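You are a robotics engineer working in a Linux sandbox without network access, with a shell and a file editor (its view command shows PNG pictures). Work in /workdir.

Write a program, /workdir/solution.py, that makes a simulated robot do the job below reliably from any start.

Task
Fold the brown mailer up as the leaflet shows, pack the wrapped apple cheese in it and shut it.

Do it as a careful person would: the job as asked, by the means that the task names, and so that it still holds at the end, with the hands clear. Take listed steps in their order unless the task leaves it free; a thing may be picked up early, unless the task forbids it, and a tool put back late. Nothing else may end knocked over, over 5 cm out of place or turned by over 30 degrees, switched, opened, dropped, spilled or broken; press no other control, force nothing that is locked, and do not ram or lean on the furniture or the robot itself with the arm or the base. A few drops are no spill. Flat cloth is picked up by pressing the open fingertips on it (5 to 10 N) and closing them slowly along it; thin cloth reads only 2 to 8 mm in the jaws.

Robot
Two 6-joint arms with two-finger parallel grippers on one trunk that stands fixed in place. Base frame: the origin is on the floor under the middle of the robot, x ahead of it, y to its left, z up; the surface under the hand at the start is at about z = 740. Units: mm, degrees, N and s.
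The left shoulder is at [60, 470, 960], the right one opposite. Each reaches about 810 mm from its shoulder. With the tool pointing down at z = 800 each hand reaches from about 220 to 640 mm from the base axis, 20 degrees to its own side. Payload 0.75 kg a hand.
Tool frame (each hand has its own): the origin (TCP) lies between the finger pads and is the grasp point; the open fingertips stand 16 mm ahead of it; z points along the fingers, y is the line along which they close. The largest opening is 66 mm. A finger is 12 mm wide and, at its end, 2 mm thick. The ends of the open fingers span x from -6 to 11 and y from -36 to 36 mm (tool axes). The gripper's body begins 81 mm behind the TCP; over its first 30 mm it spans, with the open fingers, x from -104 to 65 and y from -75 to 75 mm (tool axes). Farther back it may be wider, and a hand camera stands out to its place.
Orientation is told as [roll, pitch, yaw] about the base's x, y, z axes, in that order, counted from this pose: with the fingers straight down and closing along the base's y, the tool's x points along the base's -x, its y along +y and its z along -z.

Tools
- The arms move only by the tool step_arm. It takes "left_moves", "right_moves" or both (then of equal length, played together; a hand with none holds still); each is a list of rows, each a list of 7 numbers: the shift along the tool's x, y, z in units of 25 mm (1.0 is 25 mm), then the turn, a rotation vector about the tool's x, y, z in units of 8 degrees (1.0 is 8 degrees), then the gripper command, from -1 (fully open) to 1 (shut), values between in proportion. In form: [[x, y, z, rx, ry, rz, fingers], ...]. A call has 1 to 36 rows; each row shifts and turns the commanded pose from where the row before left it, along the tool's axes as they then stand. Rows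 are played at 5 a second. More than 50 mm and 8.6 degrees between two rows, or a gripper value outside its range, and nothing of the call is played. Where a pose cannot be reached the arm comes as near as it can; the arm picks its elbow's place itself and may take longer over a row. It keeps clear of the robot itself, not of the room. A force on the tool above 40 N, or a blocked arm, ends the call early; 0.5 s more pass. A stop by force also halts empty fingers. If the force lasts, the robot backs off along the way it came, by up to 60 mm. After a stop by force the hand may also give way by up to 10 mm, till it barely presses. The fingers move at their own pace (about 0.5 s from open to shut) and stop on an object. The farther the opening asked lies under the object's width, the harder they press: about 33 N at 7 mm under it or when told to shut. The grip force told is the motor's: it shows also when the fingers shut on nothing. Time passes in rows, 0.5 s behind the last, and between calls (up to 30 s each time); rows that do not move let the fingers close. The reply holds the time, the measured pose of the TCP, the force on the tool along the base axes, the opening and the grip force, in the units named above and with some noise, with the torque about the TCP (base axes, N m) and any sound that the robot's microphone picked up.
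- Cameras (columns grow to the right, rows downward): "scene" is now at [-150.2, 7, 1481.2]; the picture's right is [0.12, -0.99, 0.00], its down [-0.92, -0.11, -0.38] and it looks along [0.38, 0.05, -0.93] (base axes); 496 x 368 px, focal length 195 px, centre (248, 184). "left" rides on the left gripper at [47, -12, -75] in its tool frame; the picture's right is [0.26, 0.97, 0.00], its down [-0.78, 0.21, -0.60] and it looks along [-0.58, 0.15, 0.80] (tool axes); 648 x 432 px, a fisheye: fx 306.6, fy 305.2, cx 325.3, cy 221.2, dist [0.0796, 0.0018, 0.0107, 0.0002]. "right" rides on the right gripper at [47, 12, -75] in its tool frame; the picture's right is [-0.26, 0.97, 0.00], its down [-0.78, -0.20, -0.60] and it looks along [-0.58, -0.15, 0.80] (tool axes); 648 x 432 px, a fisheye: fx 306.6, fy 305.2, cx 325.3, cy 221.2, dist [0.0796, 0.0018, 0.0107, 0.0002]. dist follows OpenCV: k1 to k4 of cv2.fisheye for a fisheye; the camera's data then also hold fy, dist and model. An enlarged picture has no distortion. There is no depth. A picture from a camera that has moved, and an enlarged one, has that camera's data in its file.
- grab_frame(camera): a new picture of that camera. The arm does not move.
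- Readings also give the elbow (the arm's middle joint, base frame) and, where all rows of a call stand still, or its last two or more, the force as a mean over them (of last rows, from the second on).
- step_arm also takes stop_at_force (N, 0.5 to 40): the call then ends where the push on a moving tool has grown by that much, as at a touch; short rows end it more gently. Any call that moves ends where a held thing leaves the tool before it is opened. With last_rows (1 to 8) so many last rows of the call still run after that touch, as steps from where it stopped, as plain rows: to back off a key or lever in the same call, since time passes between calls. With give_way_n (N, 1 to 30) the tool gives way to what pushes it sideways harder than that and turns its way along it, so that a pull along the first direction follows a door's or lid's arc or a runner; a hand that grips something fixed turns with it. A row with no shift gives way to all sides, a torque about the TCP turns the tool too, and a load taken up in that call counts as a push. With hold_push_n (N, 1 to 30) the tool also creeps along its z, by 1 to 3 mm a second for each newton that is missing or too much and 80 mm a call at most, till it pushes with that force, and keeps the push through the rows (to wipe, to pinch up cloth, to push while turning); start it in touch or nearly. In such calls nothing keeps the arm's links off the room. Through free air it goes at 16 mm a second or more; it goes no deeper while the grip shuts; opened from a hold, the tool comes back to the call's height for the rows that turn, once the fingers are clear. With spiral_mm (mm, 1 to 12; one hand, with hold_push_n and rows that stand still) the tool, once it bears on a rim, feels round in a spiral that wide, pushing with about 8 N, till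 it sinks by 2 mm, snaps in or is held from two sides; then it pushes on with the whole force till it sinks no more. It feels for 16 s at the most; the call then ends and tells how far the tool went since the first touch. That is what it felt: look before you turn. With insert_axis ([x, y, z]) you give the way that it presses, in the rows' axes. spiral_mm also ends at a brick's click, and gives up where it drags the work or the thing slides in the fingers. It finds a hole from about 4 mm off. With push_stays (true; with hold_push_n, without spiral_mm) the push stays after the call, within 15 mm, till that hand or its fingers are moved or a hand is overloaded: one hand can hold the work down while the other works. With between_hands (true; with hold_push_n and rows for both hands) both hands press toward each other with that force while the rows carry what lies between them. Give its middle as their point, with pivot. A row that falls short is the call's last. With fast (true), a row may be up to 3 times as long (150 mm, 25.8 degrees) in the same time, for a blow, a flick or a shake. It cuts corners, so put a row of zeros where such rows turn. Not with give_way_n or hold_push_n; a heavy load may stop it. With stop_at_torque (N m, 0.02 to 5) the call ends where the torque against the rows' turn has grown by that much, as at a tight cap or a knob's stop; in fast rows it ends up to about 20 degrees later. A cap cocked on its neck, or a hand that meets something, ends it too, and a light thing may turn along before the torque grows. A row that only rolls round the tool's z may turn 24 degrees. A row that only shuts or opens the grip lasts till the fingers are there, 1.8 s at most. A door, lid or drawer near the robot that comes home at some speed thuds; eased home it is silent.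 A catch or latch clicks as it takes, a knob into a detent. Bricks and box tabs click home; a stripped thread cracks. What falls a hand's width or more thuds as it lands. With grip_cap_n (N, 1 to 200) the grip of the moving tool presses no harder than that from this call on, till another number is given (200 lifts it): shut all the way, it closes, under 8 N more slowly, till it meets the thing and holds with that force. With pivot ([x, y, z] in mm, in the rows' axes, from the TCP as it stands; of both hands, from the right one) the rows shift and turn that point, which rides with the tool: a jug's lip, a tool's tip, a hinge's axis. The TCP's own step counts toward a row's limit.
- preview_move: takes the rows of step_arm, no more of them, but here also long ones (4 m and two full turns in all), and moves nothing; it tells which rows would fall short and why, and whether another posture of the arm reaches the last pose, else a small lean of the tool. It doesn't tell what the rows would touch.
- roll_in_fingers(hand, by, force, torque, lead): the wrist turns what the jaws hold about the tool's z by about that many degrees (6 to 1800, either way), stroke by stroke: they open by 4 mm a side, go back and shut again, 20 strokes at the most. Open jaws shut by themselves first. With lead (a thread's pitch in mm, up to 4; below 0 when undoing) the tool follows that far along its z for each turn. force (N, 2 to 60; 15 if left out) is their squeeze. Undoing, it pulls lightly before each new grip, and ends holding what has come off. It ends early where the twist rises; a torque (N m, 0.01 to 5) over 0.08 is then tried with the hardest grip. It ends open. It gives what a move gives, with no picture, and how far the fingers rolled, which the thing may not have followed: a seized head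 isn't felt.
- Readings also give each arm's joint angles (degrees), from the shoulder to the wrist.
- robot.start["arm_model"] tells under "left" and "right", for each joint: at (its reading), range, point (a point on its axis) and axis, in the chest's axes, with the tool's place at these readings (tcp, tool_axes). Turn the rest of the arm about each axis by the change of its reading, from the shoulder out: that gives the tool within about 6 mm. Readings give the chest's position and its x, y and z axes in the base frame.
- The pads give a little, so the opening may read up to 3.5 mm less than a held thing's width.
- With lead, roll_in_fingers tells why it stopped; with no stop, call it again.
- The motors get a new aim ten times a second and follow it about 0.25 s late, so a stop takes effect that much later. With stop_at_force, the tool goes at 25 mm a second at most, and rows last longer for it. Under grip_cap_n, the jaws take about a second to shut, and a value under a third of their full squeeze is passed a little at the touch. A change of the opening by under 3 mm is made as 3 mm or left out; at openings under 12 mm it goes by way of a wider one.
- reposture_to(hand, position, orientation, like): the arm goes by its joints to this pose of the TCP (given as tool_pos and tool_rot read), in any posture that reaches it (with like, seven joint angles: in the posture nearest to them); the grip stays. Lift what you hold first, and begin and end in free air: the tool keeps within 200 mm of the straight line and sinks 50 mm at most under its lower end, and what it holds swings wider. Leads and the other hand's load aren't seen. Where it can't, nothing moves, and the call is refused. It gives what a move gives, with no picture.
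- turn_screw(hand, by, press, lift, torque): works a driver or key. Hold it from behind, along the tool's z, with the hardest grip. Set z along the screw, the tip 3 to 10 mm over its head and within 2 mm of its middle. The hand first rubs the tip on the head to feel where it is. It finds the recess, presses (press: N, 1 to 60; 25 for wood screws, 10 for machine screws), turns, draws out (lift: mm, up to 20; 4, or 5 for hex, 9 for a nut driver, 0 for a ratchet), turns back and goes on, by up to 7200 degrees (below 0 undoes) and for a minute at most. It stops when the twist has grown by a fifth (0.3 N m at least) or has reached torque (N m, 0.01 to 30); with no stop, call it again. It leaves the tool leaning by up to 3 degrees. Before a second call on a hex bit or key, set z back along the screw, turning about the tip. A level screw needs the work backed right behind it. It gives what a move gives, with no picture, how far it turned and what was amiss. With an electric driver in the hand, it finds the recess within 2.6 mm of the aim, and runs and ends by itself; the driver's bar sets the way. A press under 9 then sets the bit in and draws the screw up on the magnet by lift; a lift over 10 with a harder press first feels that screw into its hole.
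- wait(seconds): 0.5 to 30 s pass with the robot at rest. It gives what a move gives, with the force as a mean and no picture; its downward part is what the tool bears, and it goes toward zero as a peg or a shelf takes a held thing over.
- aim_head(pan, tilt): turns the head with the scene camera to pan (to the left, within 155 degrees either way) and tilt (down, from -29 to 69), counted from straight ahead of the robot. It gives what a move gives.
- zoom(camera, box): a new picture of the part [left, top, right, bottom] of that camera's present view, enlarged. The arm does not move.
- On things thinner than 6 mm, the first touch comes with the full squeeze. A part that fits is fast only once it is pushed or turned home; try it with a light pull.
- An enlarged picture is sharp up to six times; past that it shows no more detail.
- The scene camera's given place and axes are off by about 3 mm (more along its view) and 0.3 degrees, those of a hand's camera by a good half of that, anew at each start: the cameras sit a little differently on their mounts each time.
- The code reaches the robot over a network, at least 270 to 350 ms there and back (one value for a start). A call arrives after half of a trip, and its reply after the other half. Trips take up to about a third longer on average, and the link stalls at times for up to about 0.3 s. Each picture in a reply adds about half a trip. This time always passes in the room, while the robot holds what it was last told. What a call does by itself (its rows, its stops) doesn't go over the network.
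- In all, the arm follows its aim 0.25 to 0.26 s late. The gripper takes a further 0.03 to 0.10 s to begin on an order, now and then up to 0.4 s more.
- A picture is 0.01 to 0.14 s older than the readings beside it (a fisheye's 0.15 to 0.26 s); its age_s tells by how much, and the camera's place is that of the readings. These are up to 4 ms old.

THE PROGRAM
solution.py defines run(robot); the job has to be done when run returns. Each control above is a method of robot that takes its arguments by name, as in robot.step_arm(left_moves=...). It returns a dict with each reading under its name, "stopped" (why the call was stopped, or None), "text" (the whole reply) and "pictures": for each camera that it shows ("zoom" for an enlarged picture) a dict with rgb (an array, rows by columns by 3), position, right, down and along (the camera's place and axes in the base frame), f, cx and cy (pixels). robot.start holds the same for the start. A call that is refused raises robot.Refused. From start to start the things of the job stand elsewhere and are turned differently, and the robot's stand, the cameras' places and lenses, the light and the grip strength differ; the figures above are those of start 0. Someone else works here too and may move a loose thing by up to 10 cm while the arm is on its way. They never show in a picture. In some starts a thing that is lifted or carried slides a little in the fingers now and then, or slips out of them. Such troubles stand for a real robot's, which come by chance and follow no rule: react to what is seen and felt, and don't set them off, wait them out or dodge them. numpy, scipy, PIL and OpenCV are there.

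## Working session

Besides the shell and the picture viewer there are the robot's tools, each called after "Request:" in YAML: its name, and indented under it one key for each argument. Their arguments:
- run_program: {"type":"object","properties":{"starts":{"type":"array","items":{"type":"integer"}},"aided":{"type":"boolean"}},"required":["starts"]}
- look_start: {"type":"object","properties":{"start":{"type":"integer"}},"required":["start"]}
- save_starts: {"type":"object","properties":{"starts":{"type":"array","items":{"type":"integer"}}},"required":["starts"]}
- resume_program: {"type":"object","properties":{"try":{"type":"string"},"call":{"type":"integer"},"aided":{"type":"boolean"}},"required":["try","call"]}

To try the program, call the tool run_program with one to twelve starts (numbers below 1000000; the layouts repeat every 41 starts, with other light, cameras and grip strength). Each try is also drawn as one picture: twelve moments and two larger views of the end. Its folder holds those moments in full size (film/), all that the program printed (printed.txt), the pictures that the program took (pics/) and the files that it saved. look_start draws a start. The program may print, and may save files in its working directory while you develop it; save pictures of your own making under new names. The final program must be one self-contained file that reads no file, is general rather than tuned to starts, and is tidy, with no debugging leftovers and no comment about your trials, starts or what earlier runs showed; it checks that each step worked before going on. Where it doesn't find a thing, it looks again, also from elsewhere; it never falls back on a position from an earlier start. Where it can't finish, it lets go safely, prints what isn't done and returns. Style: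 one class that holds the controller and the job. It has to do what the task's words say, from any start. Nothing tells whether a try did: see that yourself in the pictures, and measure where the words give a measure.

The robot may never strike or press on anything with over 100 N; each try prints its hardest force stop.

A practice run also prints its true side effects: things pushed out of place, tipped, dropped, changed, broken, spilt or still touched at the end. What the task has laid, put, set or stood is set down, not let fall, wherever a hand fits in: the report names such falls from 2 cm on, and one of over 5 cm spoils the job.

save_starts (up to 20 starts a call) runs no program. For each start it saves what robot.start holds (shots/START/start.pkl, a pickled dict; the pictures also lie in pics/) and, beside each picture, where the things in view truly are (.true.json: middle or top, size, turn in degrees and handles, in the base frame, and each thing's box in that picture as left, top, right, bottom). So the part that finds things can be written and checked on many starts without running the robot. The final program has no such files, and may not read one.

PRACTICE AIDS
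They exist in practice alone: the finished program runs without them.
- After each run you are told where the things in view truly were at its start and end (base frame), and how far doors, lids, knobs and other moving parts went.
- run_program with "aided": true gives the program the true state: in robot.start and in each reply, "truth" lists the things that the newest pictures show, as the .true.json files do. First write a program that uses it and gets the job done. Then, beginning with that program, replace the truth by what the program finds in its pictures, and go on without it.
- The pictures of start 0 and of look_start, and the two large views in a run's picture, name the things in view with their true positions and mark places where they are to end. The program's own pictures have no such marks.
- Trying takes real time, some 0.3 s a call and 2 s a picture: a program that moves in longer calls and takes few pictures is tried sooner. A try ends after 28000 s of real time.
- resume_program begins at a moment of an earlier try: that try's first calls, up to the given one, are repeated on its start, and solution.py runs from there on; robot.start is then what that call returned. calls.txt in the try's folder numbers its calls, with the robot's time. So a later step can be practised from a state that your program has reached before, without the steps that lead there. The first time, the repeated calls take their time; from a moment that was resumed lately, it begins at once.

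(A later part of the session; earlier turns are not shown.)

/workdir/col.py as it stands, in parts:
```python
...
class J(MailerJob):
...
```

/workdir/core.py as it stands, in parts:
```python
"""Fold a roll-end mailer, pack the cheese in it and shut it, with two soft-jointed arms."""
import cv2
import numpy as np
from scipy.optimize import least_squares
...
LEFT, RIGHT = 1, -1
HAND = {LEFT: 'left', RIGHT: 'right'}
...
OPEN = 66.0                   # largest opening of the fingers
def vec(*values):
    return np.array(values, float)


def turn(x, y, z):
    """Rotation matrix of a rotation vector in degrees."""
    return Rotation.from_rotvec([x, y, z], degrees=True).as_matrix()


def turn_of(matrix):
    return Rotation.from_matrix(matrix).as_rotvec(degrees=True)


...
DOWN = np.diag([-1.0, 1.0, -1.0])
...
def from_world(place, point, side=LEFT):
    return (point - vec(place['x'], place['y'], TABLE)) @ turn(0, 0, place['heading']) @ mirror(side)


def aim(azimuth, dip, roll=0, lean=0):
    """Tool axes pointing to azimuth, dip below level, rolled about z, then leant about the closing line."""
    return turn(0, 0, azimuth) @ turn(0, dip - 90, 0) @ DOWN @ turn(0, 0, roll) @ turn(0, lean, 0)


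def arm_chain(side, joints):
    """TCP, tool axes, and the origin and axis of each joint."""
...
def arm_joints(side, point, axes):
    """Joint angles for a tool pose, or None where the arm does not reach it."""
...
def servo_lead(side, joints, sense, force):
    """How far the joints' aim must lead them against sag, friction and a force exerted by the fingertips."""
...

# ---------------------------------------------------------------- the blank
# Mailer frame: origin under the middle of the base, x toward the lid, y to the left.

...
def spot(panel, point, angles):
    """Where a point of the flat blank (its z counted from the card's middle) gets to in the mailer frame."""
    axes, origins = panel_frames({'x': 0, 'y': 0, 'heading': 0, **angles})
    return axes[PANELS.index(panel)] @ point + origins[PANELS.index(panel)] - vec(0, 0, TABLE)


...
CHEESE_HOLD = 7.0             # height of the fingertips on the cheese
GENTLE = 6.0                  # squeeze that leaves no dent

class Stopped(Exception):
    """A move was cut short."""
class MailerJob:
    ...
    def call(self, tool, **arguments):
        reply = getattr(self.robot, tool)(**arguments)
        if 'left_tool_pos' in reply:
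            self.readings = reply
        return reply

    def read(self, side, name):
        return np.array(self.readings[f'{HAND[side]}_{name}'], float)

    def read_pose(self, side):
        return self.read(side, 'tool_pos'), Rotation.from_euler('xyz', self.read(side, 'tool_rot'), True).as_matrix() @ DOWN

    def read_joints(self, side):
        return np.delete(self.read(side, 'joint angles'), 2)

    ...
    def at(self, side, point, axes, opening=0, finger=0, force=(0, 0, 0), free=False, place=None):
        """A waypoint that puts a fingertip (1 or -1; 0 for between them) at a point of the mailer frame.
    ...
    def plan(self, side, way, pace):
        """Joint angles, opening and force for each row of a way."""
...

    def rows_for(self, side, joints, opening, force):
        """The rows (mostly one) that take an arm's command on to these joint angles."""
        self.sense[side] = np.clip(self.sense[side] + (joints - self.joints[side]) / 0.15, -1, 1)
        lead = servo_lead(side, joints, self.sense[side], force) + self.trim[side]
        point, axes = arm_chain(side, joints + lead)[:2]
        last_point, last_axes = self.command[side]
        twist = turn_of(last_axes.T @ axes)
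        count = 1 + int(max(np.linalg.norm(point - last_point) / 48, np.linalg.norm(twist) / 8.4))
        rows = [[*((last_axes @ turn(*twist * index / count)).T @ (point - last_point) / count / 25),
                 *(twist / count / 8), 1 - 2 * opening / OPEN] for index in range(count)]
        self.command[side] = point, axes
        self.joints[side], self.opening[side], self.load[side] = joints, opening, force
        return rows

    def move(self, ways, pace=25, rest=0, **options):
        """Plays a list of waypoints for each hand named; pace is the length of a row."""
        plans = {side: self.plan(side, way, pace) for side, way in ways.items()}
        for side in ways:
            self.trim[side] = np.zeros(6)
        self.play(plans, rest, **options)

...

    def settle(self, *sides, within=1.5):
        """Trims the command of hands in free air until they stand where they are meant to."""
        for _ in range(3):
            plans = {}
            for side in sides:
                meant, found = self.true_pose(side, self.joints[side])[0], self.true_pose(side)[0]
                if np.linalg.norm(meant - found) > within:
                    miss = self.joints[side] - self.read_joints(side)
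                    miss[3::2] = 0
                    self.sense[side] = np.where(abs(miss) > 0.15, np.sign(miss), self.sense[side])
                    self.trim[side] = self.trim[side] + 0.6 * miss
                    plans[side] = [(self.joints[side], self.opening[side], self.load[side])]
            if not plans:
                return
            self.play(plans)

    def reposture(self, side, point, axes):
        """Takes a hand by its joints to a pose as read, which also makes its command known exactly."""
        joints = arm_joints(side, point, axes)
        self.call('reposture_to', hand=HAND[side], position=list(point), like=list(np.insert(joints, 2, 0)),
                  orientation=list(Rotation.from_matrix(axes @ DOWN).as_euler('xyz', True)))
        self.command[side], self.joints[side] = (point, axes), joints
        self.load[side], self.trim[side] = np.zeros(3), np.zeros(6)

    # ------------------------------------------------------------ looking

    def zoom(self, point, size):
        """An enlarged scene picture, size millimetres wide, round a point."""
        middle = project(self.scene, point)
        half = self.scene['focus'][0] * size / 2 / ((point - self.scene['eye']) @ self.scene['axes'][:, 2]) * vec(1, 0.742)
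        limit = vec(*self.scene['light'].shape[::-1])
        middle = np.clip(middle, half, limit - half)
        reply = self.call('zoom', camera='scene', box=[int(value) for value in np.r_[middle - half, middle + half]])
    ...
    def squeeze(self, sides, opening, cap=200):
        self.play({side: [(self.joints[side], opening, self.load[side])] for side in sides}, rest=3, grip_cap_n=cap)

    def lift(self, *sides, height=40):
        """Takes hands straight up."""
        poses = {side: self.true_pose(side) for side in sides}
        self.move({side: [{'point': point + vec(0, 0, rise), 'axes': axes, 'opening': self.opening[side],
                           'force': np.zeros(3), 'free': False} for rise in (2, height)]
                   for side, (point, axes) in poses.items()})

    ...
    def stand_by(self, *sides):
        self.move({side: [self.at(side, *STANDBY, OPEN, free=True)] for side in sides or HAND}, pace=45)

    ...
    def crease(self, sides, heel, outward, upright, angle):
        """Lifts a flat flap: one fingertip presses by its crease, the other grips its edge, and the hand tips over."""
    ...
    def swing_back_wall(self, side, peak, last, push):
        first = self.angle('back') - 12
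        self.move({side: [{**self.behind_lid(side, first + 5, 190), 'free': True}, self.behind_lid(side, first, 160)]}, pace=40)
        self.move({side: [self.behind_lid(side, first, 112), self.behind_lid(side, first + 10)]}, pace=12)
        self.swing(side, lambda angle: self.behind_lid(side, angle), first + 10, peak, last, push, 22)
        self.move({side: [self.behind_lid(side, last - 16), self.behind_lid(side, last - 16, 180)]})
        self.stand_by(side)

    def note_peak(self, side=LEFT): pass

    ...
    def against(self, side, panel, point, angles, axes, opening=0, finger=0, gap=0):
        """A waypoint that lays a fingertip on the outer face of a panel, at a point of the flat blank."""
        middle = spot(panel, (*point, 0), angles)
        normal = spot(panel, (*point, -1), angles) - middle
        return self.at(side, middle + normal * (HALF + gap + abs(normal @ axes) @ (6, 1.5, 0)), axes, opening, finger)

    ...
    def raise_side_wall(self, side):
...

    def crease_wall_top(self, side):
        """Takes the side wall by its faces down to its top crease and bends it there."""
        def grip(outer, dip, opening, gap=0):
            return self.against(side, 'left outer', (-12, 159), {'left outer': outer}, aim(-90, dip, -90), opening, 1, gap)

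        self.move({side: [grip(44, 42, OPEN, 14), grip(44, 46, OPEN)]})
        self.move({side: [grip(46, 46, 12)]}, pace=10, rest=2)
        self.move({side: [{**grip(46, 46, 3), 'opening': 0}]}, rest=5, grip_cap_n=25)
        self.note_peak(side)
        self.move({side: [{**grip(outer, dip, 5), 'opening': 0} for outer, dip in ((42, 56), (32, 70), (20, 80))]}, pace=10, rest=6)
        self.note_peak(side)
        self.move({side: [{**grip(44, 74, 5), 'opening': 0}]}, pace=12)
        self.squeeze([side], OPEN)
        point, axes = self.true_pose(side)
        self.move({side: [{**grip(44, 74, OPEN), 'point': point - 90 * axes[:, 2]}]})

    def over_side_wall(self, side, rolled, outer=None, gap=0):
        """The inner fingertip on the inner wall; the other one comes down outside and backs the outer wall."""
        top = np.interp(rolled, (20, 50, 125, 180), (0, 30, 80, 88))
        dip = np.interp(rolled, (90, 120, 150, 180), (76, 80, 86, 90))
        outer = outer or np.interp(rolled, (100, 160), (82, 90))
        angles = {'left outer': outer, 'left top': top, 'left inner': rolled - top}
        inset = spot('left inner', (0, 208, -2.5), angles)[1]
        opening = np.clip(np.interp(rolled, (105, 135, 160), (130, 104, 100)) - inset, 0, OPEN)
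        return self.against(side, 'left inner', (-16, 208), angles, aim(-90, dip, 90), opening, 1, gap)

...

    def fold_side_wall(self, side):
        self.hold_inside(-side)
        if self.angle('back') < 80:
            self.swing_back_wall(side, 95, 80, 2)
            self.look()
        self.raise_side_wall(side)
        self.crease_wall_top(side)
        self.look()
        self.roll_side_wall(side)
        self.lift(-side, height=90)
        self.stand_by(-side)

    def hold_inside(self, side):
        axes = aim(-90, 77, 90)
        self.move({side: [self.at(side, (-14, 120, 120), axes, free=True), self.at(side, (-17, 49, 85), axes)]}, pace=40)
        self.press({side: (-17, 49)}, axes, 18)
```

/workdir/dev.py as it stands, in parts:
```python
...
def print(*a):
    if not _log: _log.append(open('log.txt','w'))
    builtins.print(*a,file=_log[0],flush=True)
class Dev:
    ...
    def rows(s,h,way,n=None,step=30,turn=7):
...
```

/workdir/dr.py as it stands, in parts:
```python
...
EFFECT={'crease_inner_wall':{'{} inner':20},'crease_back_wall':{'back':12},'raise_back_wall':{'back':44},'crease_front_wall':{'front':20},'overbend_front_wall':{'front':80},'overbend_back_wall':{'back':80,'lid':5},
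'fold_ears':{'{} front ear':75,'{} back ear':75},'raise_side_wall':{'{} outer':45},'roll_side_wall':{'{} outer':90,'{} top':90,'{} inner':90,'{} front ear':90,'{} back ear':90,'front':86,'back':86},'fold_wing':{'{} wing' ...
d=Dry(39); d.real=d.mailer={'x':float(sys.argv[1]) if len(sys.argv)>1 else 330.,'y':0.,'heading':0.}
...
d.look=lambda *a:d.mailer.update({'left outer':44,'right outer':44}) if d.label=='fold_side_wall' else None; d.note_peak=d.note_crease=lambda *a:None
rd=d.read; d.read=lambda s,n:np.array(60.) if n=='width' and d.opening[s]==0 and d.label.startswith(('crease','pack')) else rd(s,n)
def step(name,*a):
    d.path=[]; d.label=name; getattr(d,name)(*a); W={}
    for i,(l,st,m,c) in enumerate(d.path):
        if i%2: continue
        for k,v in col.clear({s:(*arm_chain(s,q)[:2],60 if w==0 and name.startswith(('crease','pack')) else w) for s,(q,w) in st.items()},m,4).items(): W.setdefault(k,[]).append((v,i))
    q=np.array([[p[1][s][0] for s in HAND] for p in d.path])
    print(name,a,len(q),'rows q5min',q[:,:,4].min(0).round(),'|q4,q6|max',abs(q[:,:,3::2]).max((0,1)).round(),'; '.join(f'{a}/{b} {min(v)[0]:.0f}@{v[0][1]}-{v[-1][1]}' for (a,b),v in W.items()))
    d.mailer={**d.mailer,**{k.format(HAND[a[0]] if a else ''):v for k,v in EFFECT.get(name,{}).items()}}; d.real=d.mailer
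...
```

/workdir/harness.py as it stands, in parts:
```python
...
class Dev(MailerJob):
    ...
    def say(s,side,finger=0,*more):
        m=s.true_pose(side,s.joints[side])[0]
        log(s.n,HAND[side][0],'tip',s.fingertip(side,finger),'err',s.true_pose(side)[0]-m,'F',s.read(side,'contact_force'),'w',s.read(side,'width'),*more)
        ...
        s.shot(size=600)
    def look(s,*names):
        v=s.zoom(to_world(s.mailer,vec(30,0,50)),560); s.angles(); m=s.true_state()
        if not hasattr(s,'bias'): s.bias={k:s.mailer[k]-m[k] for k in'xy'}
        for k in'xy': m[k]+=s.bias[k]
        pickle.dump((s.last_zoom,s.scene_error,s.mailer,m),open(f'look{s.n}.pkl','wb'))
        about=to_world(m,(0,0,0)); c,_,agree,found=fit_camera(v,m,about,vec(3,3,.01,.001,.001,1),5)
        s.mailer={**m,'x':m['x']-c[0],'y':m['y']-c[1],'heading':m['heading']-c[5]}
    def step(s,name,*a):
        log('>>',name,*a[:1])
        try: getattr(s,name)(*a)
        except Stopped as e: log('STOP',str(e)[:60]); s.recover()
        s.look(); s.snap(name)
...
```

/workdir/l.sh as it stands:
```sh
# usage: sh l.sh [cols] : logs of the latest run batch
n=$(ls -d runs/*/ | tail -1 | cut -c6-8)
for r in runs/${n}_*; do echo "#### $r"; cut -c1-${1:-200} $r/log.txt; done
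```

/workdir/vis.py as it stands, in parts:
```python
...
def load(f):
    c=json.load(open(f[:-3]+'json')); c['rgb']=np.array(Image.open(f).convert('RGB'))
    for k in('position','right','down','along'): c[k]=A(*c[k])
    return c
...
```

Request:
resume_program:
  try: "038_start39"
  call: 329
  aided: true

```text
start 39: the program ran to its end; ended at 665 s after 25 calls; force stops 0; side effects: parcel box is still touched; picture: runs/039_start39/film.png
truly, at the start (base frame, mm): brown mailer middle [320.0, 117.0, 741.0], turned -89.0 degrees; wrapped apple cheese middle [266.0, -230.0, 756.0], turned -92.0 degrees; brown mailer inside top [324.0, 117.0, 743.0], turned -89.0 degrees; brown mailer left outer wall middle [316.0, 247.0, 741.0], turned to 0.0 degrees (shut 90.0, open 0.0); brown mailer right inner wall middle [325.0, -82.0, 741.0], turned to 0.0 degrees (shut 90.0, open 0.0); brown mailer back wall middle [413.0, 120.0, 741.0], turned to -0.0 degrees (shut 90.0, open 0.0); brown mailer right wall top middle [324.0, -47.0, 741.0], turned to 0.0 degrees (shut 90.0, open 0.0); brown mailer front wall middle [227.0, 115.0, 741.0], turned to 0.0 degrees (shut 90.0, open 0.0); brown mailer right front ear middle [231.0, -7.0, 741.0], turned to -0.0 degrees (shut 90.0, open 0.0); brown mailer right outer wall middle [323.0, -13.0, 741.0], turned to 0.0 degrees (shut 90.0, open 0.0); brown mailer left back ear middle [408.0, 242.0, 741.0], turned to 0.0 degrees (shut 90.0, open 0.0); brown mailer left wall top middle [315.0, 282.0, 741.0], turned to 0.0 degrees (shut 90.0, open 0.0); brown mailer left front ear middle [225.0, 237.0, 741.0], turned to -0.0 degrees (shut 90.0, open 0.0); brown mailer left inner wall middle [314.0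, 316.0, 741.0], turned to 0.0 degrees (shut 90.0, open 0.0); brown mailer right back ear middle [414.0, -3.0, 741.0], turned to 0.0 degrees (shut 90.0, open 0.0); brown mailer lid middle [504.0, 122.0, 741.0], turned to 0.0 degrees (shut 90.0, open 0.0)
truly, at the end (base frame, mm): brown mailer middle [393.0, -3.0, 741.0], turned -92.0 degrees; wrapped apple cheese middle [592.0, -325.0, 756.0], turned -97.0 degrees; brown mailer inside top [397.0, -3.0, 743.0], turned -92.0 degrees; brown mailer left front ear middle [358.0, 97.0, 775.0], turned to 81.9 degrees (shut 90.0, open 0.0); brown mailer front wall middle [328.0, -1.0, 772.0], turned to 82.7 degrees (shut 90.0, open 0.0); brown mailer left outer wall middle [397.0, 127.0, 742.0], turned to 0.0 degrees (shut 90.0, open 0.0); brown mailer left back ear middle [436.0, 101.0, 775.0], turned to 69.5 degrees (shut 90.0, open 0.0); brown mailer back wall middle [459.0, -4.0, 773.0], turned to 82.6 degrees (shut 90.0, open 0.0); brown mailer left wall top middle [398.0, 162.0, 742.0], turned to 0.6 degrees (shut 90.0, open 0.0); brown mailer left inner wall middle [399.0, 195.0, 752.0], turned to 18.1 degrees (shut 90.0, open 0.0); brown mailer left lid wing middle [472.0, 106.0, 865.0], turned to 1.3 degrees (shut 90.0, open 0.0); brown mailer lid middle [469.0, -5.0, 864.0], turned to 1.1 degrees (shut 90.0, open 0.0); brown mailer right front ear middle [352.0, -100.0, 775.0], turned to 82.9 degrees (shut 90.0, open 0.0); brown mailer right wall top middle [389.0, -140.0, 795.0], turned to 34.0 degrees (shut 90.0, open 0.0); brown mailer right back ear middle [429.0, -102.0, 775.0], turned to 82.2 degrees (shut 90.0, open 0.0); brown mailer right inner wall middle [390.0, -112.0, 810.0], turned to 71.0 degrees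 (shut 90.0, open 0.0)
truly, parts that move: brown mailer left outer wall turns from 90 (shut) to 0 (open) degrees: 0 at the start, 0 to 0 on the way, 0 at the end; brown mailer right inner wall turns from 90 (shut) to 0 (open) degrees: 0 at the start, 0 to 118.7 on the way, 71 at the end; brown mailer back wall turns from 90 (shut) to 0 (open) degrees: -0 at the start, -0 to 92.2 on the way, 82.6 at the end; brown mailer right wall top turns from 90 (shut) to 0 (open) degrees: 0 at the start, -1.6 to 61.9 on the way, 34 at the end; brown mailer front wall turns from 90 (shut) to 0 (open) degrees: 0 at the start, 0 to 82.7 on the way, 82.7 at the end; brown mailer right front ear turns from 90 (shut) to 0 (open) degrees: -0 at the start, -0 to 90.4 on the way, 82.9 at the end; brown mailer right outer wall turns from 90 (shut) to 0 (open) degrees: 0 at the start, 0 to 90.4 on the way, 51.8 at the end; brown mailer left back ear turns from 90 (shut) to 0 (open) degrees: 0 at the start, 0 to 69.6 on the way, 69.5 at the end
```

```bash
cd /workdir && sh l.sh 200 | tail -20
```

```text
#### runs/039_start39
resumed at call 329 613.6 613.6
>> roll -1
332 r tip [-11.6  84.7  34.4] err [4.3 2.1 9.4] F [ -8.3 -12.1  15.6] w 14.2 [-11.6  98.9  34.3]
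   ang 333 {Rinner: 110, back: 81, Rtop: 60, front: 82, Rfront ear: 90, Router: 90, Lback ear: 70, Lfront ear: 82, Linner: 18, Rback ear: 90} [395.0, -2.0, 741.0] -1.0 0
335 r tip [-10.8  90.8  30.4] err [ 5.  -0.2 -1. ] F [8.6 8.3 4.7] w 8.6 [-10.9  99.4  30.4]
   ang 336 {Rinner: 119, back: 82, Rtop: 61, front: 82, Rfront ear: 90, Router: 90, Lback ear: 70, Lfront ear: 82, Linner: 18, Rback ear: 90} [395.0, -2.0, 741.0] -1.0 0
339 r tip [-11.6  90.7  29.9] err [ 4.2 -0.1 -1.5] F [ 6.3  4.4 10.2] w 8.6 [-11.6  99.3  29.9]
   ang 340 {Rinner: 118, back: 82, Rtop: 61, front: 82, Rfront ear: 90, Router: 90, Lback ear: 70, Lfront ear: 82, Linner: 18, Rback ear: 90} [394.0, -2.0, 741.0] -1.0 0
343 r tip [-13.5  91.2  29.9] err [ 2.4 -0.5 -1.5] F [-0.4 -2.1 18.3] w 8.6 [-13.5  99.8  29.9]
   ang 344 {Rinner: 118, back: 83, Rtop: 62, front: 83, Rfront ear: 90, Router: 90, Lback ear: 70, Lfront ear: 82, Linner: 18, Rback ear: 90} [393.0, -3.0, 741.0] -2.0 0
347 r tip [-13.7  91.1  29.9] err [ 2.2 -0.2 -1.5] F [ 3.2  1.1 19.8] w 8.2 [-13.7  99.3  29.9]
   ang 348 {Rinner: 118, back: 83, Rtop: 62, front: 83, Rfront ear: 90, Router: 90, Lback ear: 70, Lfront ear: 82, Linner: 18, Rback ear: 90} [393.0, -3.0, 741.0] -2.0 0
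   ang 353 {Rinner: 71, back: 83, Rtop: 34, front: 83, Rfront ear: 83, Router: 52, Lback ear: 70, Lfront ear: 82, Linner: 18, Rback ear: 82} [393.0, -3.0, 741.0] -2.0 0
== roll: call 354 t 665.1 389.2 -6.1 -1.8
```

```bash
cd /workdir && python3 - <<'E'
s=open('core.py').read()
a=s.index('    def crease_wall_top'); b=s.index('    def over_side_wall')
s=s[:a]+'''    def crease_wall_top(self, side):
        """Takes the side wall by its faces down to its top crease and overbends that crease."""
        def grip(outer, dip, opening=0, back=0):
            axes = aim(-90, dip, 90)
            return self.at(side, spot('left outer', (-12, 161.4, 0), {'left outer': outer}) - back * axes[:, 2], axes, opening)

        self.move({side: [self.at(side, (-12, 235, 125), aim(-90, 45, -90), OPEN), {**grip(42, 76, 56, 90), 'free': True}]}, pace=40)
        self.move({side: [grip(46, 76, 56, 12)]})
        self.settle(side)
        self.move({side: [grip(46, 76, 50), grip(46, 76, 14)]}, pace=10, rest=2)
        self.squeeze([side], 0, 25)
        self.note_peak(side)
        self.move({side: [grip(36, 90, back=1), grip(22, 110, back=2), grip(14, 126, back=3)]}, pace=10, rest=12)
        self.note_peak(side)
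        self.move({side: [grip(34, 108, back=3)]}, pace=12)
        self.move({side: [grip(34, 108, 50, 3)]}, rest=2)
        self.move({side: [grip(34, 108, 50, 85)]})

'''+s[b:]
open('core.py','w').write(s)
E
cat > solution.py <<'E'
import sys; sys.path.insert(0,'/workdir')
from harness import *
def prep(s,side):
    s.hold_inside(-side); s.swing_back_wall(side,97,80,2); s.look(); s.raise_side_wall(side)
Dev.prep=prep
@guard
def run(robot):
    d=Dev(robot,'037_start39')
    d.step('prep',RIGHT); d.step('crease_wall_top',RIGHT); d.step('roll_side_wall',RIGHT)
E
python3 - <<'E'
s=open('/workdir/dr.py').read()
s=s.replace("'raise_side_wall':{'{} outer':45},","'raise_side_wall':{'{} outer':45},'prep':{'{} outer':45},'crease_wall_top':{'{} outer':40,'{} top':60},")
s=s.replace("d.label.startswith(('crease','pack'))","d.label.startswith(('crease_i','crease_f','crease_w'+'i','pack'))").replace("name.startswith(('crease','pack'))","name.startswith(('crease_i','crease_f','crease_wi','pack'))")
open('/workdir/dr.py','w').write(s)
E
python3 dr.py 390 "{'back':82,'front':80,'left back ear':70,'left front ear':82,'right back ear':82,'right front ear':83,'left inner':18,'right inner':18}"
```

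```text
prep (-1,) 142 rows q5min [43. 41.] |q4,q6|max [ 93. 143.] l.fin-1/left front ear 3@36-140; r.fin-1/right wing -1@62-72; r.fin-1/lid -0@64-70; r.fin+1/lid -1@66-70; r.fin+1/right wing -1@66-70; r.fin+1/right inner 1@102-104
crease_wall_top (-1,) 59 rows q5min [43. 40.] |q4,q6|max [ 75. 151.] l.fin-1/left front ear 3@0-58; r.fin-1/right inner -1@36-54; r.fin+1/right inner -1@38-52; r.fin-1/right top -1@42-52; r.fin+1/right outer -1@42-52; r.fin+1/right top -1@42-52; r.fin-1/right outer -0@46-50; r.fin+1/right front ear -1@48-54; r.fin+1/right back ear 2@48-48
roll_side_wall (-1,) 72 rows q5min [43. 46.] |q4,q6|max [ 40. 149.] l.fin-1/left front ear 3@0-70; r.fin+1/right inner 4@8-8; r.fin-1/right inner -1@14-42; r.fin-1/right front ear -1@24-40; r.eye/right inner 2@34-38
```

```bash
cd /workdir && python3 - <<'E'
s=open('core.py').read()
s=s.replace('''        self.move({side: [grip(34, 108, back=3)]}, pace=12)
        self.move({side: [grip(34, 108, 50, 3)]}, rest=2)
        self.move({side: [grip(34, 108, 50, 85)]})
''','''        self.move({side: [grip(34, 112, back=3)]}, pace=12)
        self.squeeze([side], 24)
        self.move({side: [grip(34, 112, 24, 85)]})
''')
s=s.replace("top = np.interp(rolled, (20, 50, 125, 180), (0, 30, 80, 88))","top = np.interp(rolled, (20, 80, 130, 180), (0, 60, 85, 90))")
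open('core.py','w').write(s)
E
python3 dr.py 390 "{'back':82,'front':80,'left back ear':70,'left front ear':82,'right back ear':82,'right front ear':83,'left inner':18,'right inner':18}" | sed -n 2p
```

```text
crease_wall_top (-1,) 58 rows q5min [43. 40.] |q4,q6|max [ 75. 151.] l.fin-1/left front ear 3@0-56; r.fin-1/right inner -1@36-52; r.fin+1/right inner -1@38-46; r.fin-1/right top -1@42-50; r.fin+1/right outer -1@42-50; r.fin+1/right top -1@42-50; r.fin-1/right outer -1@46-50; r.fin+1/right front ear -1@48-50; r.fin+1/right back ear 2@48-48
```

Request:
resume_program:
  try: "037_start39"
  call: 296
  aided: true

```text
start 39: the program ran to its end; ended at 646 s after 50 calls; force stops 1, the hardest at 40 N; side effects: none; picture: runs/040_start39/film.png
truly, at the start (base frame, mm): brown mailer middle [320.0, 117.0, 741.0], turned -89.0 degrees; wrapped apple cheese middle [266.0, -230.0, 756.0], turned -92.0 degrees; brown mailer inside top [324.0, 117.0, 743.0], turned -89.0 degrees; brown mailer left outer wall middle [316.0, 247.0, 741.0], turned to 0.0 degrees (shut 90.0, open 0.0); brown mailer right inner wall middle [325.0, -82.0, 741.0], turned to 0.0 degrees (shut 90.0, open 0.0); brown mailer back wall middle [413.0, 120.0, 741.0], turned to -0.0 degrees (shut 90.0, open 0.0); brown mailer right wall top middle [324.0, -47.0, 741.0], turned to 0.0 degrees (shut 90.0, open 0.0); brown mailer front wall middle [227.0, 115.0, 741.0], turned to 0.0 degrees (shut 90.0, open 0.0); brown mailer right front ear middle [231.0, -7.0, 741.0], turned to -0.0 degrees (shut 90.0, open 0.0); brown mailer right outer wall middle [323.0, -13.0, 741.0], turned to 0.0 degrees (shut 90.0, open 0.0); brown mailer left back ear middle [408.0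, 242.0, 741.0], turned to 0.0 degrees (shut 90.0, open 0.0); brown mailer left wall top middle [315.0, 282.0, 741.0], turned to 0.0 degrees (shut 90.0, open 0.0); brown mailer left front ear middle [225.0, 237.0, 741.0], turned to -0.0 degrees (shut 90.0, open 0.0); brown mailer left inner wall middle [314.0, 316.0, 741.0], turned to 0.0 degrees (shut 90.0, open 0.0); brown mailer right back ear middle [414.0, -3.0, 741.0], turned to 0.0 degrees (shut 90.0, open 0.0); brown mailer lid middle [504.0, 122.0, 741.0], turned to 0.0 degrees (shut 90.0, open 0.0)
truly, at the end (base frame, mm): brown mailer middle [397.0, 18.0, 741.0], turned -91.0 degrees; wrapped apple cheese middle [592.0, -325.0, 756.0], turned -97.0 degrees; brown mailer inside top [401.0, 18.0, 743.0], turned -91.0 degrees; brown mailer left inner wall middle [399.0, 216.0, 752.0], turned to 18.1 degrees (shut 90.0, open 0.0); brown mailer left wall top middle [398.0, 183.0, 742.0], turned to 0.6 degrees (shut 90.0, open 0.0); brown mailer left lid wing middle [477.0, 128.0, 864.0], turned to 1.3 degrees (shut 90.0, open 0.0); brown mailer left outer wall middle [398.0, 148.0, 742.0], turned to 0.0 degrees (shut 90.0, open 0.0); brown mailer left front ear middle [357.0, 125.0, 775.0], turned to 65.1 degrees (shut 90.0, open 0.0); brown mailer right inner wall middle [395.0, -119.0, 814.0], turned to 22.0 degrees (shut 90.0, open 0.0); brown mailer right wall top middle [395.0, -131.0, 782.0], turned to 55.0 degrees (shut 90.0, open 0.0); brown mailer left back ear middle [438.0, 122.0, 775.0], turned to 69.5 degrees (shut 90.0, open 0.0); brown mailer right outer wall middle [395.0, -106.0, 760.0], turned to 35.5 degrees (shut 90.0, open 0.0); brown mailer right lid wing middle [474.0, -93.0, 864.0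], turned to 1.4 degrees (shut 90.0, open 0.0); brown mailer right front ear middle [357.0, -80.0, 775.0], turned to 82.9 degrees (shut 90.0, open 0.0); brown mailer right back ear middle [435.0, -81.0, 775.0], turned to 82.2 degrees (shut 90.0, open 0.0); brown mailer lid middle [476.0, 17.0, 863.0], turned to 0.7 degrees (shut 90.0, open 0.0)
truly, parts that move: brown mailer left outer wall turns from 90 (shut) to 0 (open) degrees: 0 at the start, 0 to 0 on the way, 0 at the end; brown mailer right inner wall turns from 90 (shut) to 0 (open) degrees: 0 at the start, 0 to 34.5 on the way, 22 at the end; brown mailer back wall turns from 90 (shut) to 0 (open) degrees: -0 at the start, -0 to 92.2 on the way, 81.4 at the end; brown mailer right wall top turns from 90 (shut) to 0 (open) degrees: 0 at the start, 0 to 95.3 on the way, 55 at the end; brown mailer front wall turns from 90 (shut) to 0 (open) degrees: 0 at the start, 0 to 82.3 on the way, 82.2 at the end; brown mailer right front ear turns from 90 (shut) to 0 (open) degrees: -0 at the start, -0 to 118.3 on the way, 82.9 at the end; brown mailer right outer wall turns from 90 (shut) to 0 (open) degrees: 0 at the start, 0 to 84.7 on the way, 35.5 at the end; brown mailer left back ear turns from 90 (shut) to 0 (open) degrees: 0 at the start, 0 to 69.6 on the way, 69.5 at the end
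```

```bash
cd /workdir && sh l.sh 200 | tail -27 | sed 's/Lback ear: 70, Lfront ear: 82, Linner: 18, //'
```

```text
#### runs/040_start39
resumed at call 296 543.2 543.2
>> prep -1
306 r tip [56.2 72.8 83.3] err [ 1.6 -0.8 -0.9] F [ 9.7  2.7 -5.2] w 0.0 [56.2 72.8 83.3]
   ang 307 {Rinner: 18, back: 92, front: 80, Rfront ear: 83, Rback ear: 82, lid: 2, Rlid wing: 3} [394.0, -2.0, 741.0] -1.0 0
   ang 311 {Rinner: 18, back: 84, front: 80, Rfront ear: 83, Rback ear: 82} [394.0, -2.0, 741.0] -1.0 0
316 r tip [ -9.9  74.7 109.7] err [ 0.1  3.4 -0.9] F [-5.9 -4.8  1.5] w 65.7 [-10.3  36.2 162.9]
   ang 317 {Rinner: 34, back: 82, Rtop: 8, front: 80, Rfront ear: 88, Router: 85, Rback ear: 88} [394.0, -2.0, 741.0] -1.0 0
   ang 319 {Rinner: 22, back: 82, front: 80, Rfront ear: 83, Router: 44, Rback ear: 82} [394.0, -2.0, 741.0] -1.0 0
== prep: call 320 t 597.7 389.6 -5.2 -1.6
>> crease_wall_top -1
325 r tip [-11.3 140.9  44.7] err [ 0.7 -0.3 -2.5] F [-4.6 -5.8  6.2] w 3.0 [-11.3 143.8  44. ]
   ang 326 {Rinner: 13, back: 82, Rtop: 26, front: 80, Rfront ear: 83, Router: 44, Rback ear: 82} [394.0, -2.0, 741.0] -1.0 0
327 r tip [-10.2 155.   22.8] err [1.9 1.5 4.5] F [-7.8 -9.8  9. ] w 3.0 [-10.2 157.4  24.5]
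   ang 328 {Rinner: 24, back: 82, Rtop: 91, front: 80, Rfront ear: 93, Router: 18, Rback ear: 82} [394.0, -2.0, 741.0] -1.0 0
   ang 332 {Rinner: 17, back: 82, Rtop: 50, front: 80, Rfront ear: 83, Router: 36, Rback ear: 82} [394.0, -2.0, 741.0] -1.0 0
== crease_wall_top: call 333 t 624.3 389.6 -5.2 -1.4
>> roll_side_wall -1
335 r tip [-13.2  69.1  89. ] err [ 2.8  0.2 -1.7] F [-5.3 -7.1  1.7] w 60.1 [-13.1 127.5  74.7]
   ang 336 {Rinner: 26, back: 81, Rtop: 65, front: 80, Rfront ear: 83, Router: 64, Rback ear: 84} [394.0, -2.0, 741.0] -1.0 0
337 r tip [-12.2  63.1  68.1] err [ 3.8 -2.   0.6] F [-5.4 -8.6  3.2] w 66.0 [-12.1 127.5  53.7]
   ang 338 {Rinner: 32, back: 81, Rtop: 86, front: 80, Rfront ear: 83, Router: 34, Rback ear: 82} [394.0, -2.0, 741.0] -1.0 0
   ! 339 stopped in row 6 (right hand): the force on the tool passed its limit at 40 N (the readings are from after the stop); the commanded pose is now the measured one
STOP stopped in row 6 (right hand): the force on the tool passed 
   ang 345 {Rinner: 22, back: 81, Rtop: 55, front: 82, Rfront ear: 83, Router: 36, Lback ear: 70, Lfront ear: 65, Linner: 18, Rback ear: 82} [397.0, 18.0, 741.0] -1.0 0
== roll_side_wall: call 346 t 646.0 392.6 14.8 -0.8
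```

```bash
cd /workdir && python3 - <<'E'
s=open('core.py').read()
a=s.index('    def crease_wall_top'); b=s.index('    def fold_side_wall')
s=s[:a]+'''    def crease_wall_top(self, side):
        """Takes the side wall by its faces down to its top crease and overbends that crease."""
        def grip(outer, dip, opening=0, back=0, press=0):
            axes = aim(-90, dip, -90)
            point = spot('left outer', (WALL_GRIP, 161.4, 0), {'left outer': outer}) - back * axes[:, 2]
            return self.at(side, point, axes, opening, force=(0, 0, -press))

        self.move({side: [grip(44, 50, 56, 30), grip(46, 52, 50, 8)]})
        self.settle(side)
        self.move({side: [grip(46, 52, 44), grip(46, 52, 14)]}, pace=10, rest=2)
        self.squeeze([side], 0, 25)
        self.note_peak(side)
        self.move({side: [grip(36, 80, 0, 1), grip(20, 104, 0, 2, 2), grip(9, 121, 0, 2, 4)]}, pace=12, rest=12)
        self.note_peak(side)
        self.move({side: [grip(38, 110, 0, 3)]}, pace=12)
        self.squeeze([side], 24)
        self.move({side: [grip(38, 110, 24, 85)]})

    def over_side_wall(self, side, outer, rolled, gap=0):
        """The upper fingertip on the inner wall, the lower one backing the outer wall."""
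        top = np.interp(rolled, (20, 75, 130, 180), (0, 55, 85, 90))
        dip = np.interp(outer + rolled, (150, 185, 220, 250, 270), (37, 60, 75, 85, 90))
        angles = {'left outer': outer, 'left top': top, 'left inner': rolled - top}
        axes, point = aim(-90, dip, -90), (WALL_GRIP, 210)
        behind = spot('left outer', (0, 120, -3), angles)
        normal = behind - spot('left outer', (0, 120, -2), angles)
        opening = (behind - spot('left inner', (*point, -2.5), angles)) @ normal / (axes[:, 1] @ normal)
        opening += np.interp(outer, (65, 82), (25, 0))
        return self.against(side, 'left inner', point, angles, axes, np.clip(opening, 0, OPEN), -1, gap)

    def roll_side_wall(self, side):
        outer, rolled = self.angle('outer', side), self.angle('top', side) + self.angle('inner', side)
        start = self.over_side_wall(side, outer, rolled, 30)
        self.move({side: [{**start, 'point': start['point'] + vec(0, 15 * side, 40), 'free': True}, start]}, pace=35)
        self.move({side: [self.over_side_wall(side, angle, rolled, gap)
                          for angle, gap in zip(np.linspace(outer, 84, 7), (4, 3, 2, 1, 0, 0, 0))]}, pace=14)
        self.note_peak(side)
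        for a, b in ((rolled, 100), (100, 135), (135, 160), (160, 180)):
            self.move({side: [self.over_side_wall(side, np.interp(angle, (90, 150), (84, 89)), angle) for angle in np.linspace(a, b, 6)]}, pace=10)
            self.note_peak(side)
        self.squeeze([side], 0, 200)
        self.note_peak(side)
        self.squeeze([side], min(self.read(side, 'width') + 20, OPEN))
        self.lift(side, height=80)
        self.stand_by(side)

'''+s[b:]
s=s.replace("GENTLE = 6.0","WALL_GRIP = -38.0             # where along the side walls the fingers work, so that the hand clears the lid\nGENTLE = 6.0")
open('core.py','w').write(s)
E
python3 - <<'E'
import sys; sys.path.insert(0,'/workdir')
from col import *
j=J(390)
print(aim(-90,50,-90)[:,1])
for o,r in((36,68),(50,68),(65,68),(84,68),(84,85),(85,100),(88,135),(89,160),(89,180)):
    w=j.over_side_wall(1,o,r); other=w['tip']+w['axes'][:,1]*w['opening']
    print(o,r,from_world(j.mailer,w['tip']).round(),from_world(j.mailer,other).round(),round(w['opening']))
E
cat > solution.py <<'E'
import sys; sys.path.insert(0,'/workdir')
from harness import *
@guard
def run(robot):
    d=Dev(robot,'040_start39')
    d.step('crease_wall_top',RIGHT); d.step('roll_side_wall',RIGHT)
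E
python3 dr.py 390 "{'back':82,'front':80,'left back ear':70,'left front ear':82,'right back ear':82,'right front ear':83,'left inner':18,'right inner':18,'right outer':44}"
```

```text
[ 5.19485692e-17  7.66044443e-01 -6.42787610e-01]
36 68 [-38. 142.  86.] [-38. 182.  34.] 66
50 68 [-38. 120.  94.] [-38. 159.  42.] 66
65 68 [-38.  95.  97.] [-38. 135.  44.] 66
84 68 [-38.  64.  91.] [-38. 105.  39.] 66
84 85 [-38.  59.  78.] [-38. 105.  39.] 61
85 100 [-38.  56.  66.] [-38. 104.  38.] 56
88 135 [-38.  61.  39.] [-38. 102.  29.] 42
89 160 [-38.  75.  27.] [-38. 101.  24.] 26
89 180 [-38.  89.  23.] [-38. 101.  23.] 12
crease_wall_top (-1,) 30 rows q5min [48. 30.] |q4,q6|max [73. 62.] r.fin-1/right inner -1@8-20; r.fin+1/right inner -1@8-24; r.fin-1/right top -1@14-22; r.fin-1/right outer -1@16-22; r.fin+1/right top -1@16-22; r.fin-1/right front ear 2@20-22; r.fin+1/right outer -0@20-22
roll_side_wall (-1,) 61 rows q5min [48. 30.] |q4,q6|max [97. 55.] r.fin-1/right inner 1@18-18; r.fin+1/right top -1@18-22; r.fin+1/right inner -1@18-50; r.fin+1/right outer 2@20-20; r.fin+1/right front ear -1@36-48; r.fin-1/right front ear 0@46-46
```

Request:
resume_program:
  try: "040_start39"
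  call: 320
  aided: true

```text
start 39: the program ran to its end; ended at 644 s after 27 calls; force stops 0; side effects: none; picture: runs/041_start39/film.png
truly, at the start (base frame, mm): brown mailer middle [320.0, 117.0, 741.0], turned -89.0 degrees; wrapped apple cheese middle [266.0, -230.0, 756.0], turned -92.0 degrees; brown mailer inside top [324.0, 117.0, 743.0], turned -89.0 degrees; brown mailer left outer wall middle [316.0, 247.0, 741.0], turned to 0.0 degrees (shut 90.0, open 0.0); brown mailer right inner wall middle [325.0, -82.0, 741.0], turned to 0.0 degrees (shut 90.0, open 0.0); brown mailer back wall middle [413.0, 120.0, 741.0], turned to -0.0 degrees (shut 90.0, open 0.0); brown mailer right wall top middle [324.0, -47.0, 741.0], turned to 0.0 degrees (shut 90.0, open 0.0); brown mailer front wall middle [227.0, 115.0, 741.0], turned to 0.0 degrees (shut 90.0, open 0.0); brown mailer right front ear middle [231.0, -7.0, 741.0], turned to -0.0 degrees (shut 90.0, open 0.0); brown mailer right outer wall middle [323.0, -13.0, 741.0], turned to 0.0 degrees (shut 90.0, open 0.0); brown mailer left back ear middle [408.0, 242.0, 741.0], turned to 0.0 degrees (shut 90.0, open 0.0); brown mailer left wall top middle [315.0, 282.0, 741.0], turned to 0.0 degrees (shut 90.0, open 0.0); brown mailer left front ear middle [225.0, 237.0, 741.0], turned to -0.0 degrees (shut 90.0, open 0.0); brown mailer left inner wall middle [314.0, 316.0, 741.0], turned to 0.0 degrees (shut 90.0, open 0.0); brown mailer right back ear middle [414.0, -3.0, 741.0], turned to 0.0 degrees (shut 90.0, open 0.0); brown mailer lid middle [504.0, 122.0, 741.0], turned to 0.0 degrees (shut 90.0, open 0.0)
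truly, at the end (base frame, mm): brown mailer middle [394.0, 9.0, 741.0], turned -92.0 degrees; wrapped apple cheese middle [592.0, -325.0, 756.0], turned -97.0 degrees; brown mailer inside top [398.0, 9.0, 743.0], turned -92.0 degrees; brown mailer left inner wall middle [400.0, 206.0, 752.0], turned to 18.1 degrees (shut 90.0, open 0.0); brown mailer left wall top middle [399.0, 174.0, 742.0], turned to 0.6 degrees (shut 90.0, open 0.0); brown mailer right wall top middle [390.0, -133.0, 791.0], turned to 47.2 degrees (shut 90.0, open 0.0); brown mailer right inner wall middle [390.0, -117.0, 821.0], turned to 27.3 degrees (shut 90.0, open 0.0); brown mailer left lid wing middle [479.0, 117.0, 864.0], turned to 1.3 degrees (shut 90.0, open 0.0); brown mailer left outer wall middle [398.0, 139.0, 742.0], turned to 0.2 degrees (shut 90.0, open 0.0); brown mailer left front ear middle [356.0, 117.0, 775.0], turned to 65.0 degrees (shut 90.0, open 0.0); brown mailer left back ear middle [439.0, 112.0, 776.0], turned to 69.5 degrees (shut 90.0, open 0.0); brown mailer right lid wing middle [473.0, -104.0, 864.0], turned to 1.1 degrees (shut 90.0, open 0.0); brown mailer right outer wall middle [391.0, -111.0, 764.0], turned to 46.4 degrees (shut 90.0, open 0.0); brown mailer right front ear middle [352.0, -88.0, 776.0], turned to 82.9 degrees (shut 90.0, open 0.0); brown mailer right back ear middle [431.0, -91.0, 776.0], turned to 82.2 degrees (shut 90.0, open 0.0); brown mailer lid middle [476.0, 6.0, 863.0], turned to 0.8 degrees (shut 90.0, open 0.0)
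truly, parts that move: brown mailer left outer wall turns from 90 (shut) to 0 (open) degrees: 0 at the start, 0 to 0.2 on the way, 0.2 at the end; brown mailer right inner wall turns from 90 (shut) to 0 (open) degrees: 0 at the start, 0 to 56.5 on the way, 27.3 at the end; brown mailer back wall turns from 90 (shut) to 0 (open) degrees: -0 at the start, -0 to 92.2 on the way, 79.9 at the end; brown mailer right wall top turns from 90 (shut) to 0 (open) degrees: 0 at the start, 0 to 89.2 on the way, 47.2 at the end; brown mailer front wall turns from 90 (shut) to 0 (open) degrees: 0 at the start, 0 to 80.4 on the way, 80.3 at the end; brown mailer right front ear turns from 90 (shut) to 0 (open) degrees: -0 at the start, -0 to 94.2 on the way, 82.9 at the end; brown mailer right outer wall turns from 90 (shut) to 0 (open) degrees: 0 at the start, 0 to 90.2 on the way, 46.4 at the end; brown mailer left back ear turns from 90 (shut) to 0 (open) degrees: 0 at the start, 0 to 69.6 on the way, 69.5 at the end
```

```bash
cd /workdir && sh l.sh 200 | tail -27 | sed 's/Lback ear: 70, Lfront ear: 82, Linner: 18, //'
```

```text
#### runs/041_start39
resumed at call 320 597.7 597.7
>> crease_wall_top -1
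326 r tip [-34.2 142.4  44.8] err [ 3.7  0.5 -1.4] F [-6.9 -5.2  4.1] w 2.3 [-34.2 140.6  46.2]
   ang 327 {Rinner: 11, back: 82, front: 80, Rfront ear: 83, Router: 46, Rback ear: 82} [394.0, -2.0, 741.0] -1.0 0
328 r tip [-33.2 163.3  12.3] err [ 4.7 -2.  -1.8] F [-3.2 -6.8  6.8] w 4.3 [-33.2 159.6  10.1]
   ang 329 {Rinner: 31, back: 80, Rtop: 89, front: 80, Rfront ear: 91, Router: 6, Rback ear: 82} [394.0, -2.0, 741.0] -1.0 0
   ang 333 {Rinner: 20, back: 80, Rtop: 47, front: 80, Rfront ear: 83, Router: 29, Rback ear: 82} [393.0, -2.0, 741.0] -2.0 0
== crease_wall_top: call 334 t 619.3 389.2 -5.3 -1.8
>> roll_side_wall -1
336 r tip [-32.7 107.9  36.1] err [ 5.4 -3.  -3.1] F [-4.7 -7.2  4.3] w 66.0 [-32.1  67.6  88.5]
   ang 337 {Rinner: 24, back: 79, Rtop: 53, front: 80, Rfront ear: 87, Router: 78, Rback ear: 86} [393.0, -2.0, 741.0] -2.0 0
338 r tip [-34.1 103.3  37.1] err [ 4.   0.8 -0.7] F [-4.  -6.1  3.2] w 56.1 [-33.8  55.   65.6]
   ang 339 {Rinner: 30, back: 79, Rtop: 70, front: 80, Rfront ear: 88, Router: 84, Rback ear: 88} [393.0, -2.0, 741.0] -2.0 0
   ! 340 stopped in row 5 (right hand): the held thing left the tool; the commanded pose is now the measured one
STOP stopped in row 5 (right hand): the held thing left the tool;
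   ang 346 {Rinner: 27, back: 80, Rtop: 47, front: 80, Rfront ear: 83, Router: 46, Lback ear: 70, Lfront ear: 65, Linner: 18, Rback ear: 82} [394.0, 9.0, 741.0] -2.0 0
== roll_side_wall: call 347 t 643.6 390.1 5.3 -2.0
```

```bash
cd /workdir && python3 - <<'E'
s=open('core.py').read()
a=s.index('    def rows_for'); b=s.index('    def settle')
s=s[:a]+'''    def poses_for(self, side, joints, opening, force):
        """The commanded poses (mostly one) and openings that take an arm on to these joint angles."""
        self.sense[side] = np.clip(self.sense[side] + (joints - self.joints[side]) / 0.15, -1, 1)
        lead = servo_lead(side, joints, self.sense[side], force) + self.trim[side]
        point, axes = arm_chain(side, joints + lead)[:2]
        last_point, last_axes = self.command[side]
        twist = turn_of(last_axes.T @ axes)
        count = 1 + int(max(np.linalg.norm(point - last_point) / 48, np.linalg.norm(twist) / 8.4))
        self.command[side] = point, axes
        self.joints[side], self.opening[side], self.load[side] = joints, opening, force
        return [(last_point + share * (point - last_point), last_axes @ turn(*share * twist), opening)
                for share in np.arange(1, count + 1) / count]

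    def move(self, ways, pace=25, rest=0, **options):
        """Plays a list of waypoints for each hand named; pace is the length of a row."""
        plans = {side: self.plan(side, way, pace) for side, way in ways.items()}
        for side in ways:
            self.trim[side] = np.zeros(6)
        self.play(plans, rest, **options)

    def play(self, plans, rest=0, carrying=False, **options):
        """Sends the rows. Card that slips off a finger ends a call too, but only a lost load ends the move."""
        poses = {side: [(*self.command[side], self.opening[side])] for side in plans}
        for index in range(max(map(len, plans.values())) + rest):
            for side, steps in plans.items():
                poses[side] += self.poses_for(side, *steps[min(index, len(steps) - 1)])
            total = max(map(len, poses.values())) - 1
            for way in poses.values():
                way += way[-1:] * (total + 1 - len(way))
        done = 0
        while done < total:
            reply = self.call('step_arm', **options, **{
                HAND[side] + '_moves': [row_between(*pair) for pair in zip(way[done:done + 36], way[done + 1:])]
                for side, way in poses.items()})
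            if not reply['stopped'] and 'out of reach' not in reply['text']:
                done += 36
            elif 'held thing' in str(reply['stopped']) and not carrying:
                row = re.search(r'row (\\d+)', reply['stopped'])
                done = min(done + (int(row[1]) if row else 36), total)
                self.note_stop()
                for side, way in poses.items():
                    self.command_pose(side, *way[done][:2])
                self.note_stop()
            else:
                self.resume_from_readings()
                raise Stopped(reply['stopped'])

    def resume_from_readings(self):
        """After a stop the arms are told to stay where they are."""
        for side in HAND:
            self.command[side], self.joints[side] = self.read_pose(side), self.read_joints(side)
            self.load[side], self.trim[side] = np.zeros(3), np.zeros(6)

'''+s[b:]
a=s.index('    def reposture'); b=s.index('    # ------------------------------------------------------------ looking')
s=s[:a]+'''    def command_pose(self, side, point, axes):
        """Commands a pose outright, which after a stop makes the command known again."""
        joints = arm_joints(side, point, axes)
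        self.call('reposture_to', hand=HAND[side], position=list(point),
                  orientation=list(Rotation.from_matrix(axes @ DOWN).as_euler('xyz', True)),
                  like=list(np.insert(self.read_joints(side) if joints is None else joints, 2, 0)))

    def reposture(self, side, point, axes):
        """Takes a hand by its joints to a pose as read."""
        self.command_pose(side, point, axes)
        self.command[side], self.joints[side] = (point, axes), arm_joints(side, point, axes)
        self.load[side], self.trim[side] = np.zeros(3), np.zeros(6)

'''+s[b:]
s=s.replace('''# ---------------------------------------------------------------- the blank
''','''def row_between(start, end):
    """The row of step_arm that leads from one commanded pose and opening to the next."""
    shift, twist = (end[0] - start[0]) @ start[1], turn_of(start[1].T @ end[1])
    return [*(shift / 25).tolist(), *(twist / 8).tolist(), float(np.clip(1 - 2 * end[2] / OPEN, -1, 1))]


# ---------------------------------------------------------------- the blank
''',1)
s=s.replace("import cv2\n","import re\n\nimport cv2\n",1)
s=s.replace('''        self.move({side: [grip(46, 52, 44), grip(46, 52, 14)]}, pace=10, rest=2)
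        self.squeeze([side], 0, 25)
''','''        self.move({side: [grip(46, 52, 44, -2), grip(46, 52, 14, -2)]}, pace=10, rest=2)
        self.squeeze([side], 0)
''').replace("[grip(36, 80, 0, 1), grip(20, 104, 0, 2, 2), grip(9, 121, 0, 2, 4)]","[grip(36, 80, 0, -1), grip(20, 104, 0, 0, 2), grip(10, 121, 0, 0, 4)]")
open('core.py','w').write(s)
s=open('harness.py').read()
s=s.replace("    def look(s","    def note_stop(s):\n        for side in HAND: s.say(side,0)\n    def look(s")
open('harness.py','w').write(s)
E
python3 dr.py 390 "{'back':82,'front':80,'left back ear':70,'left front ear':82,'right back ear':82,'right front ear':83,'left inner':18,'right inner':18,'right outer':44}" | cut -c1-100
```

```text
crease_wall_top (-1,) 31 rows q5min [48. 30.] |q4,q6|max [73. 62.] r.fin-1/right inner -1@8-24; r.fi
roll_side_wall (-1,) 61 rows q5min [48. 30.] |q4,q6|max [97. 55.] r.fin-1/right inner 1@18-18; r.fin
```

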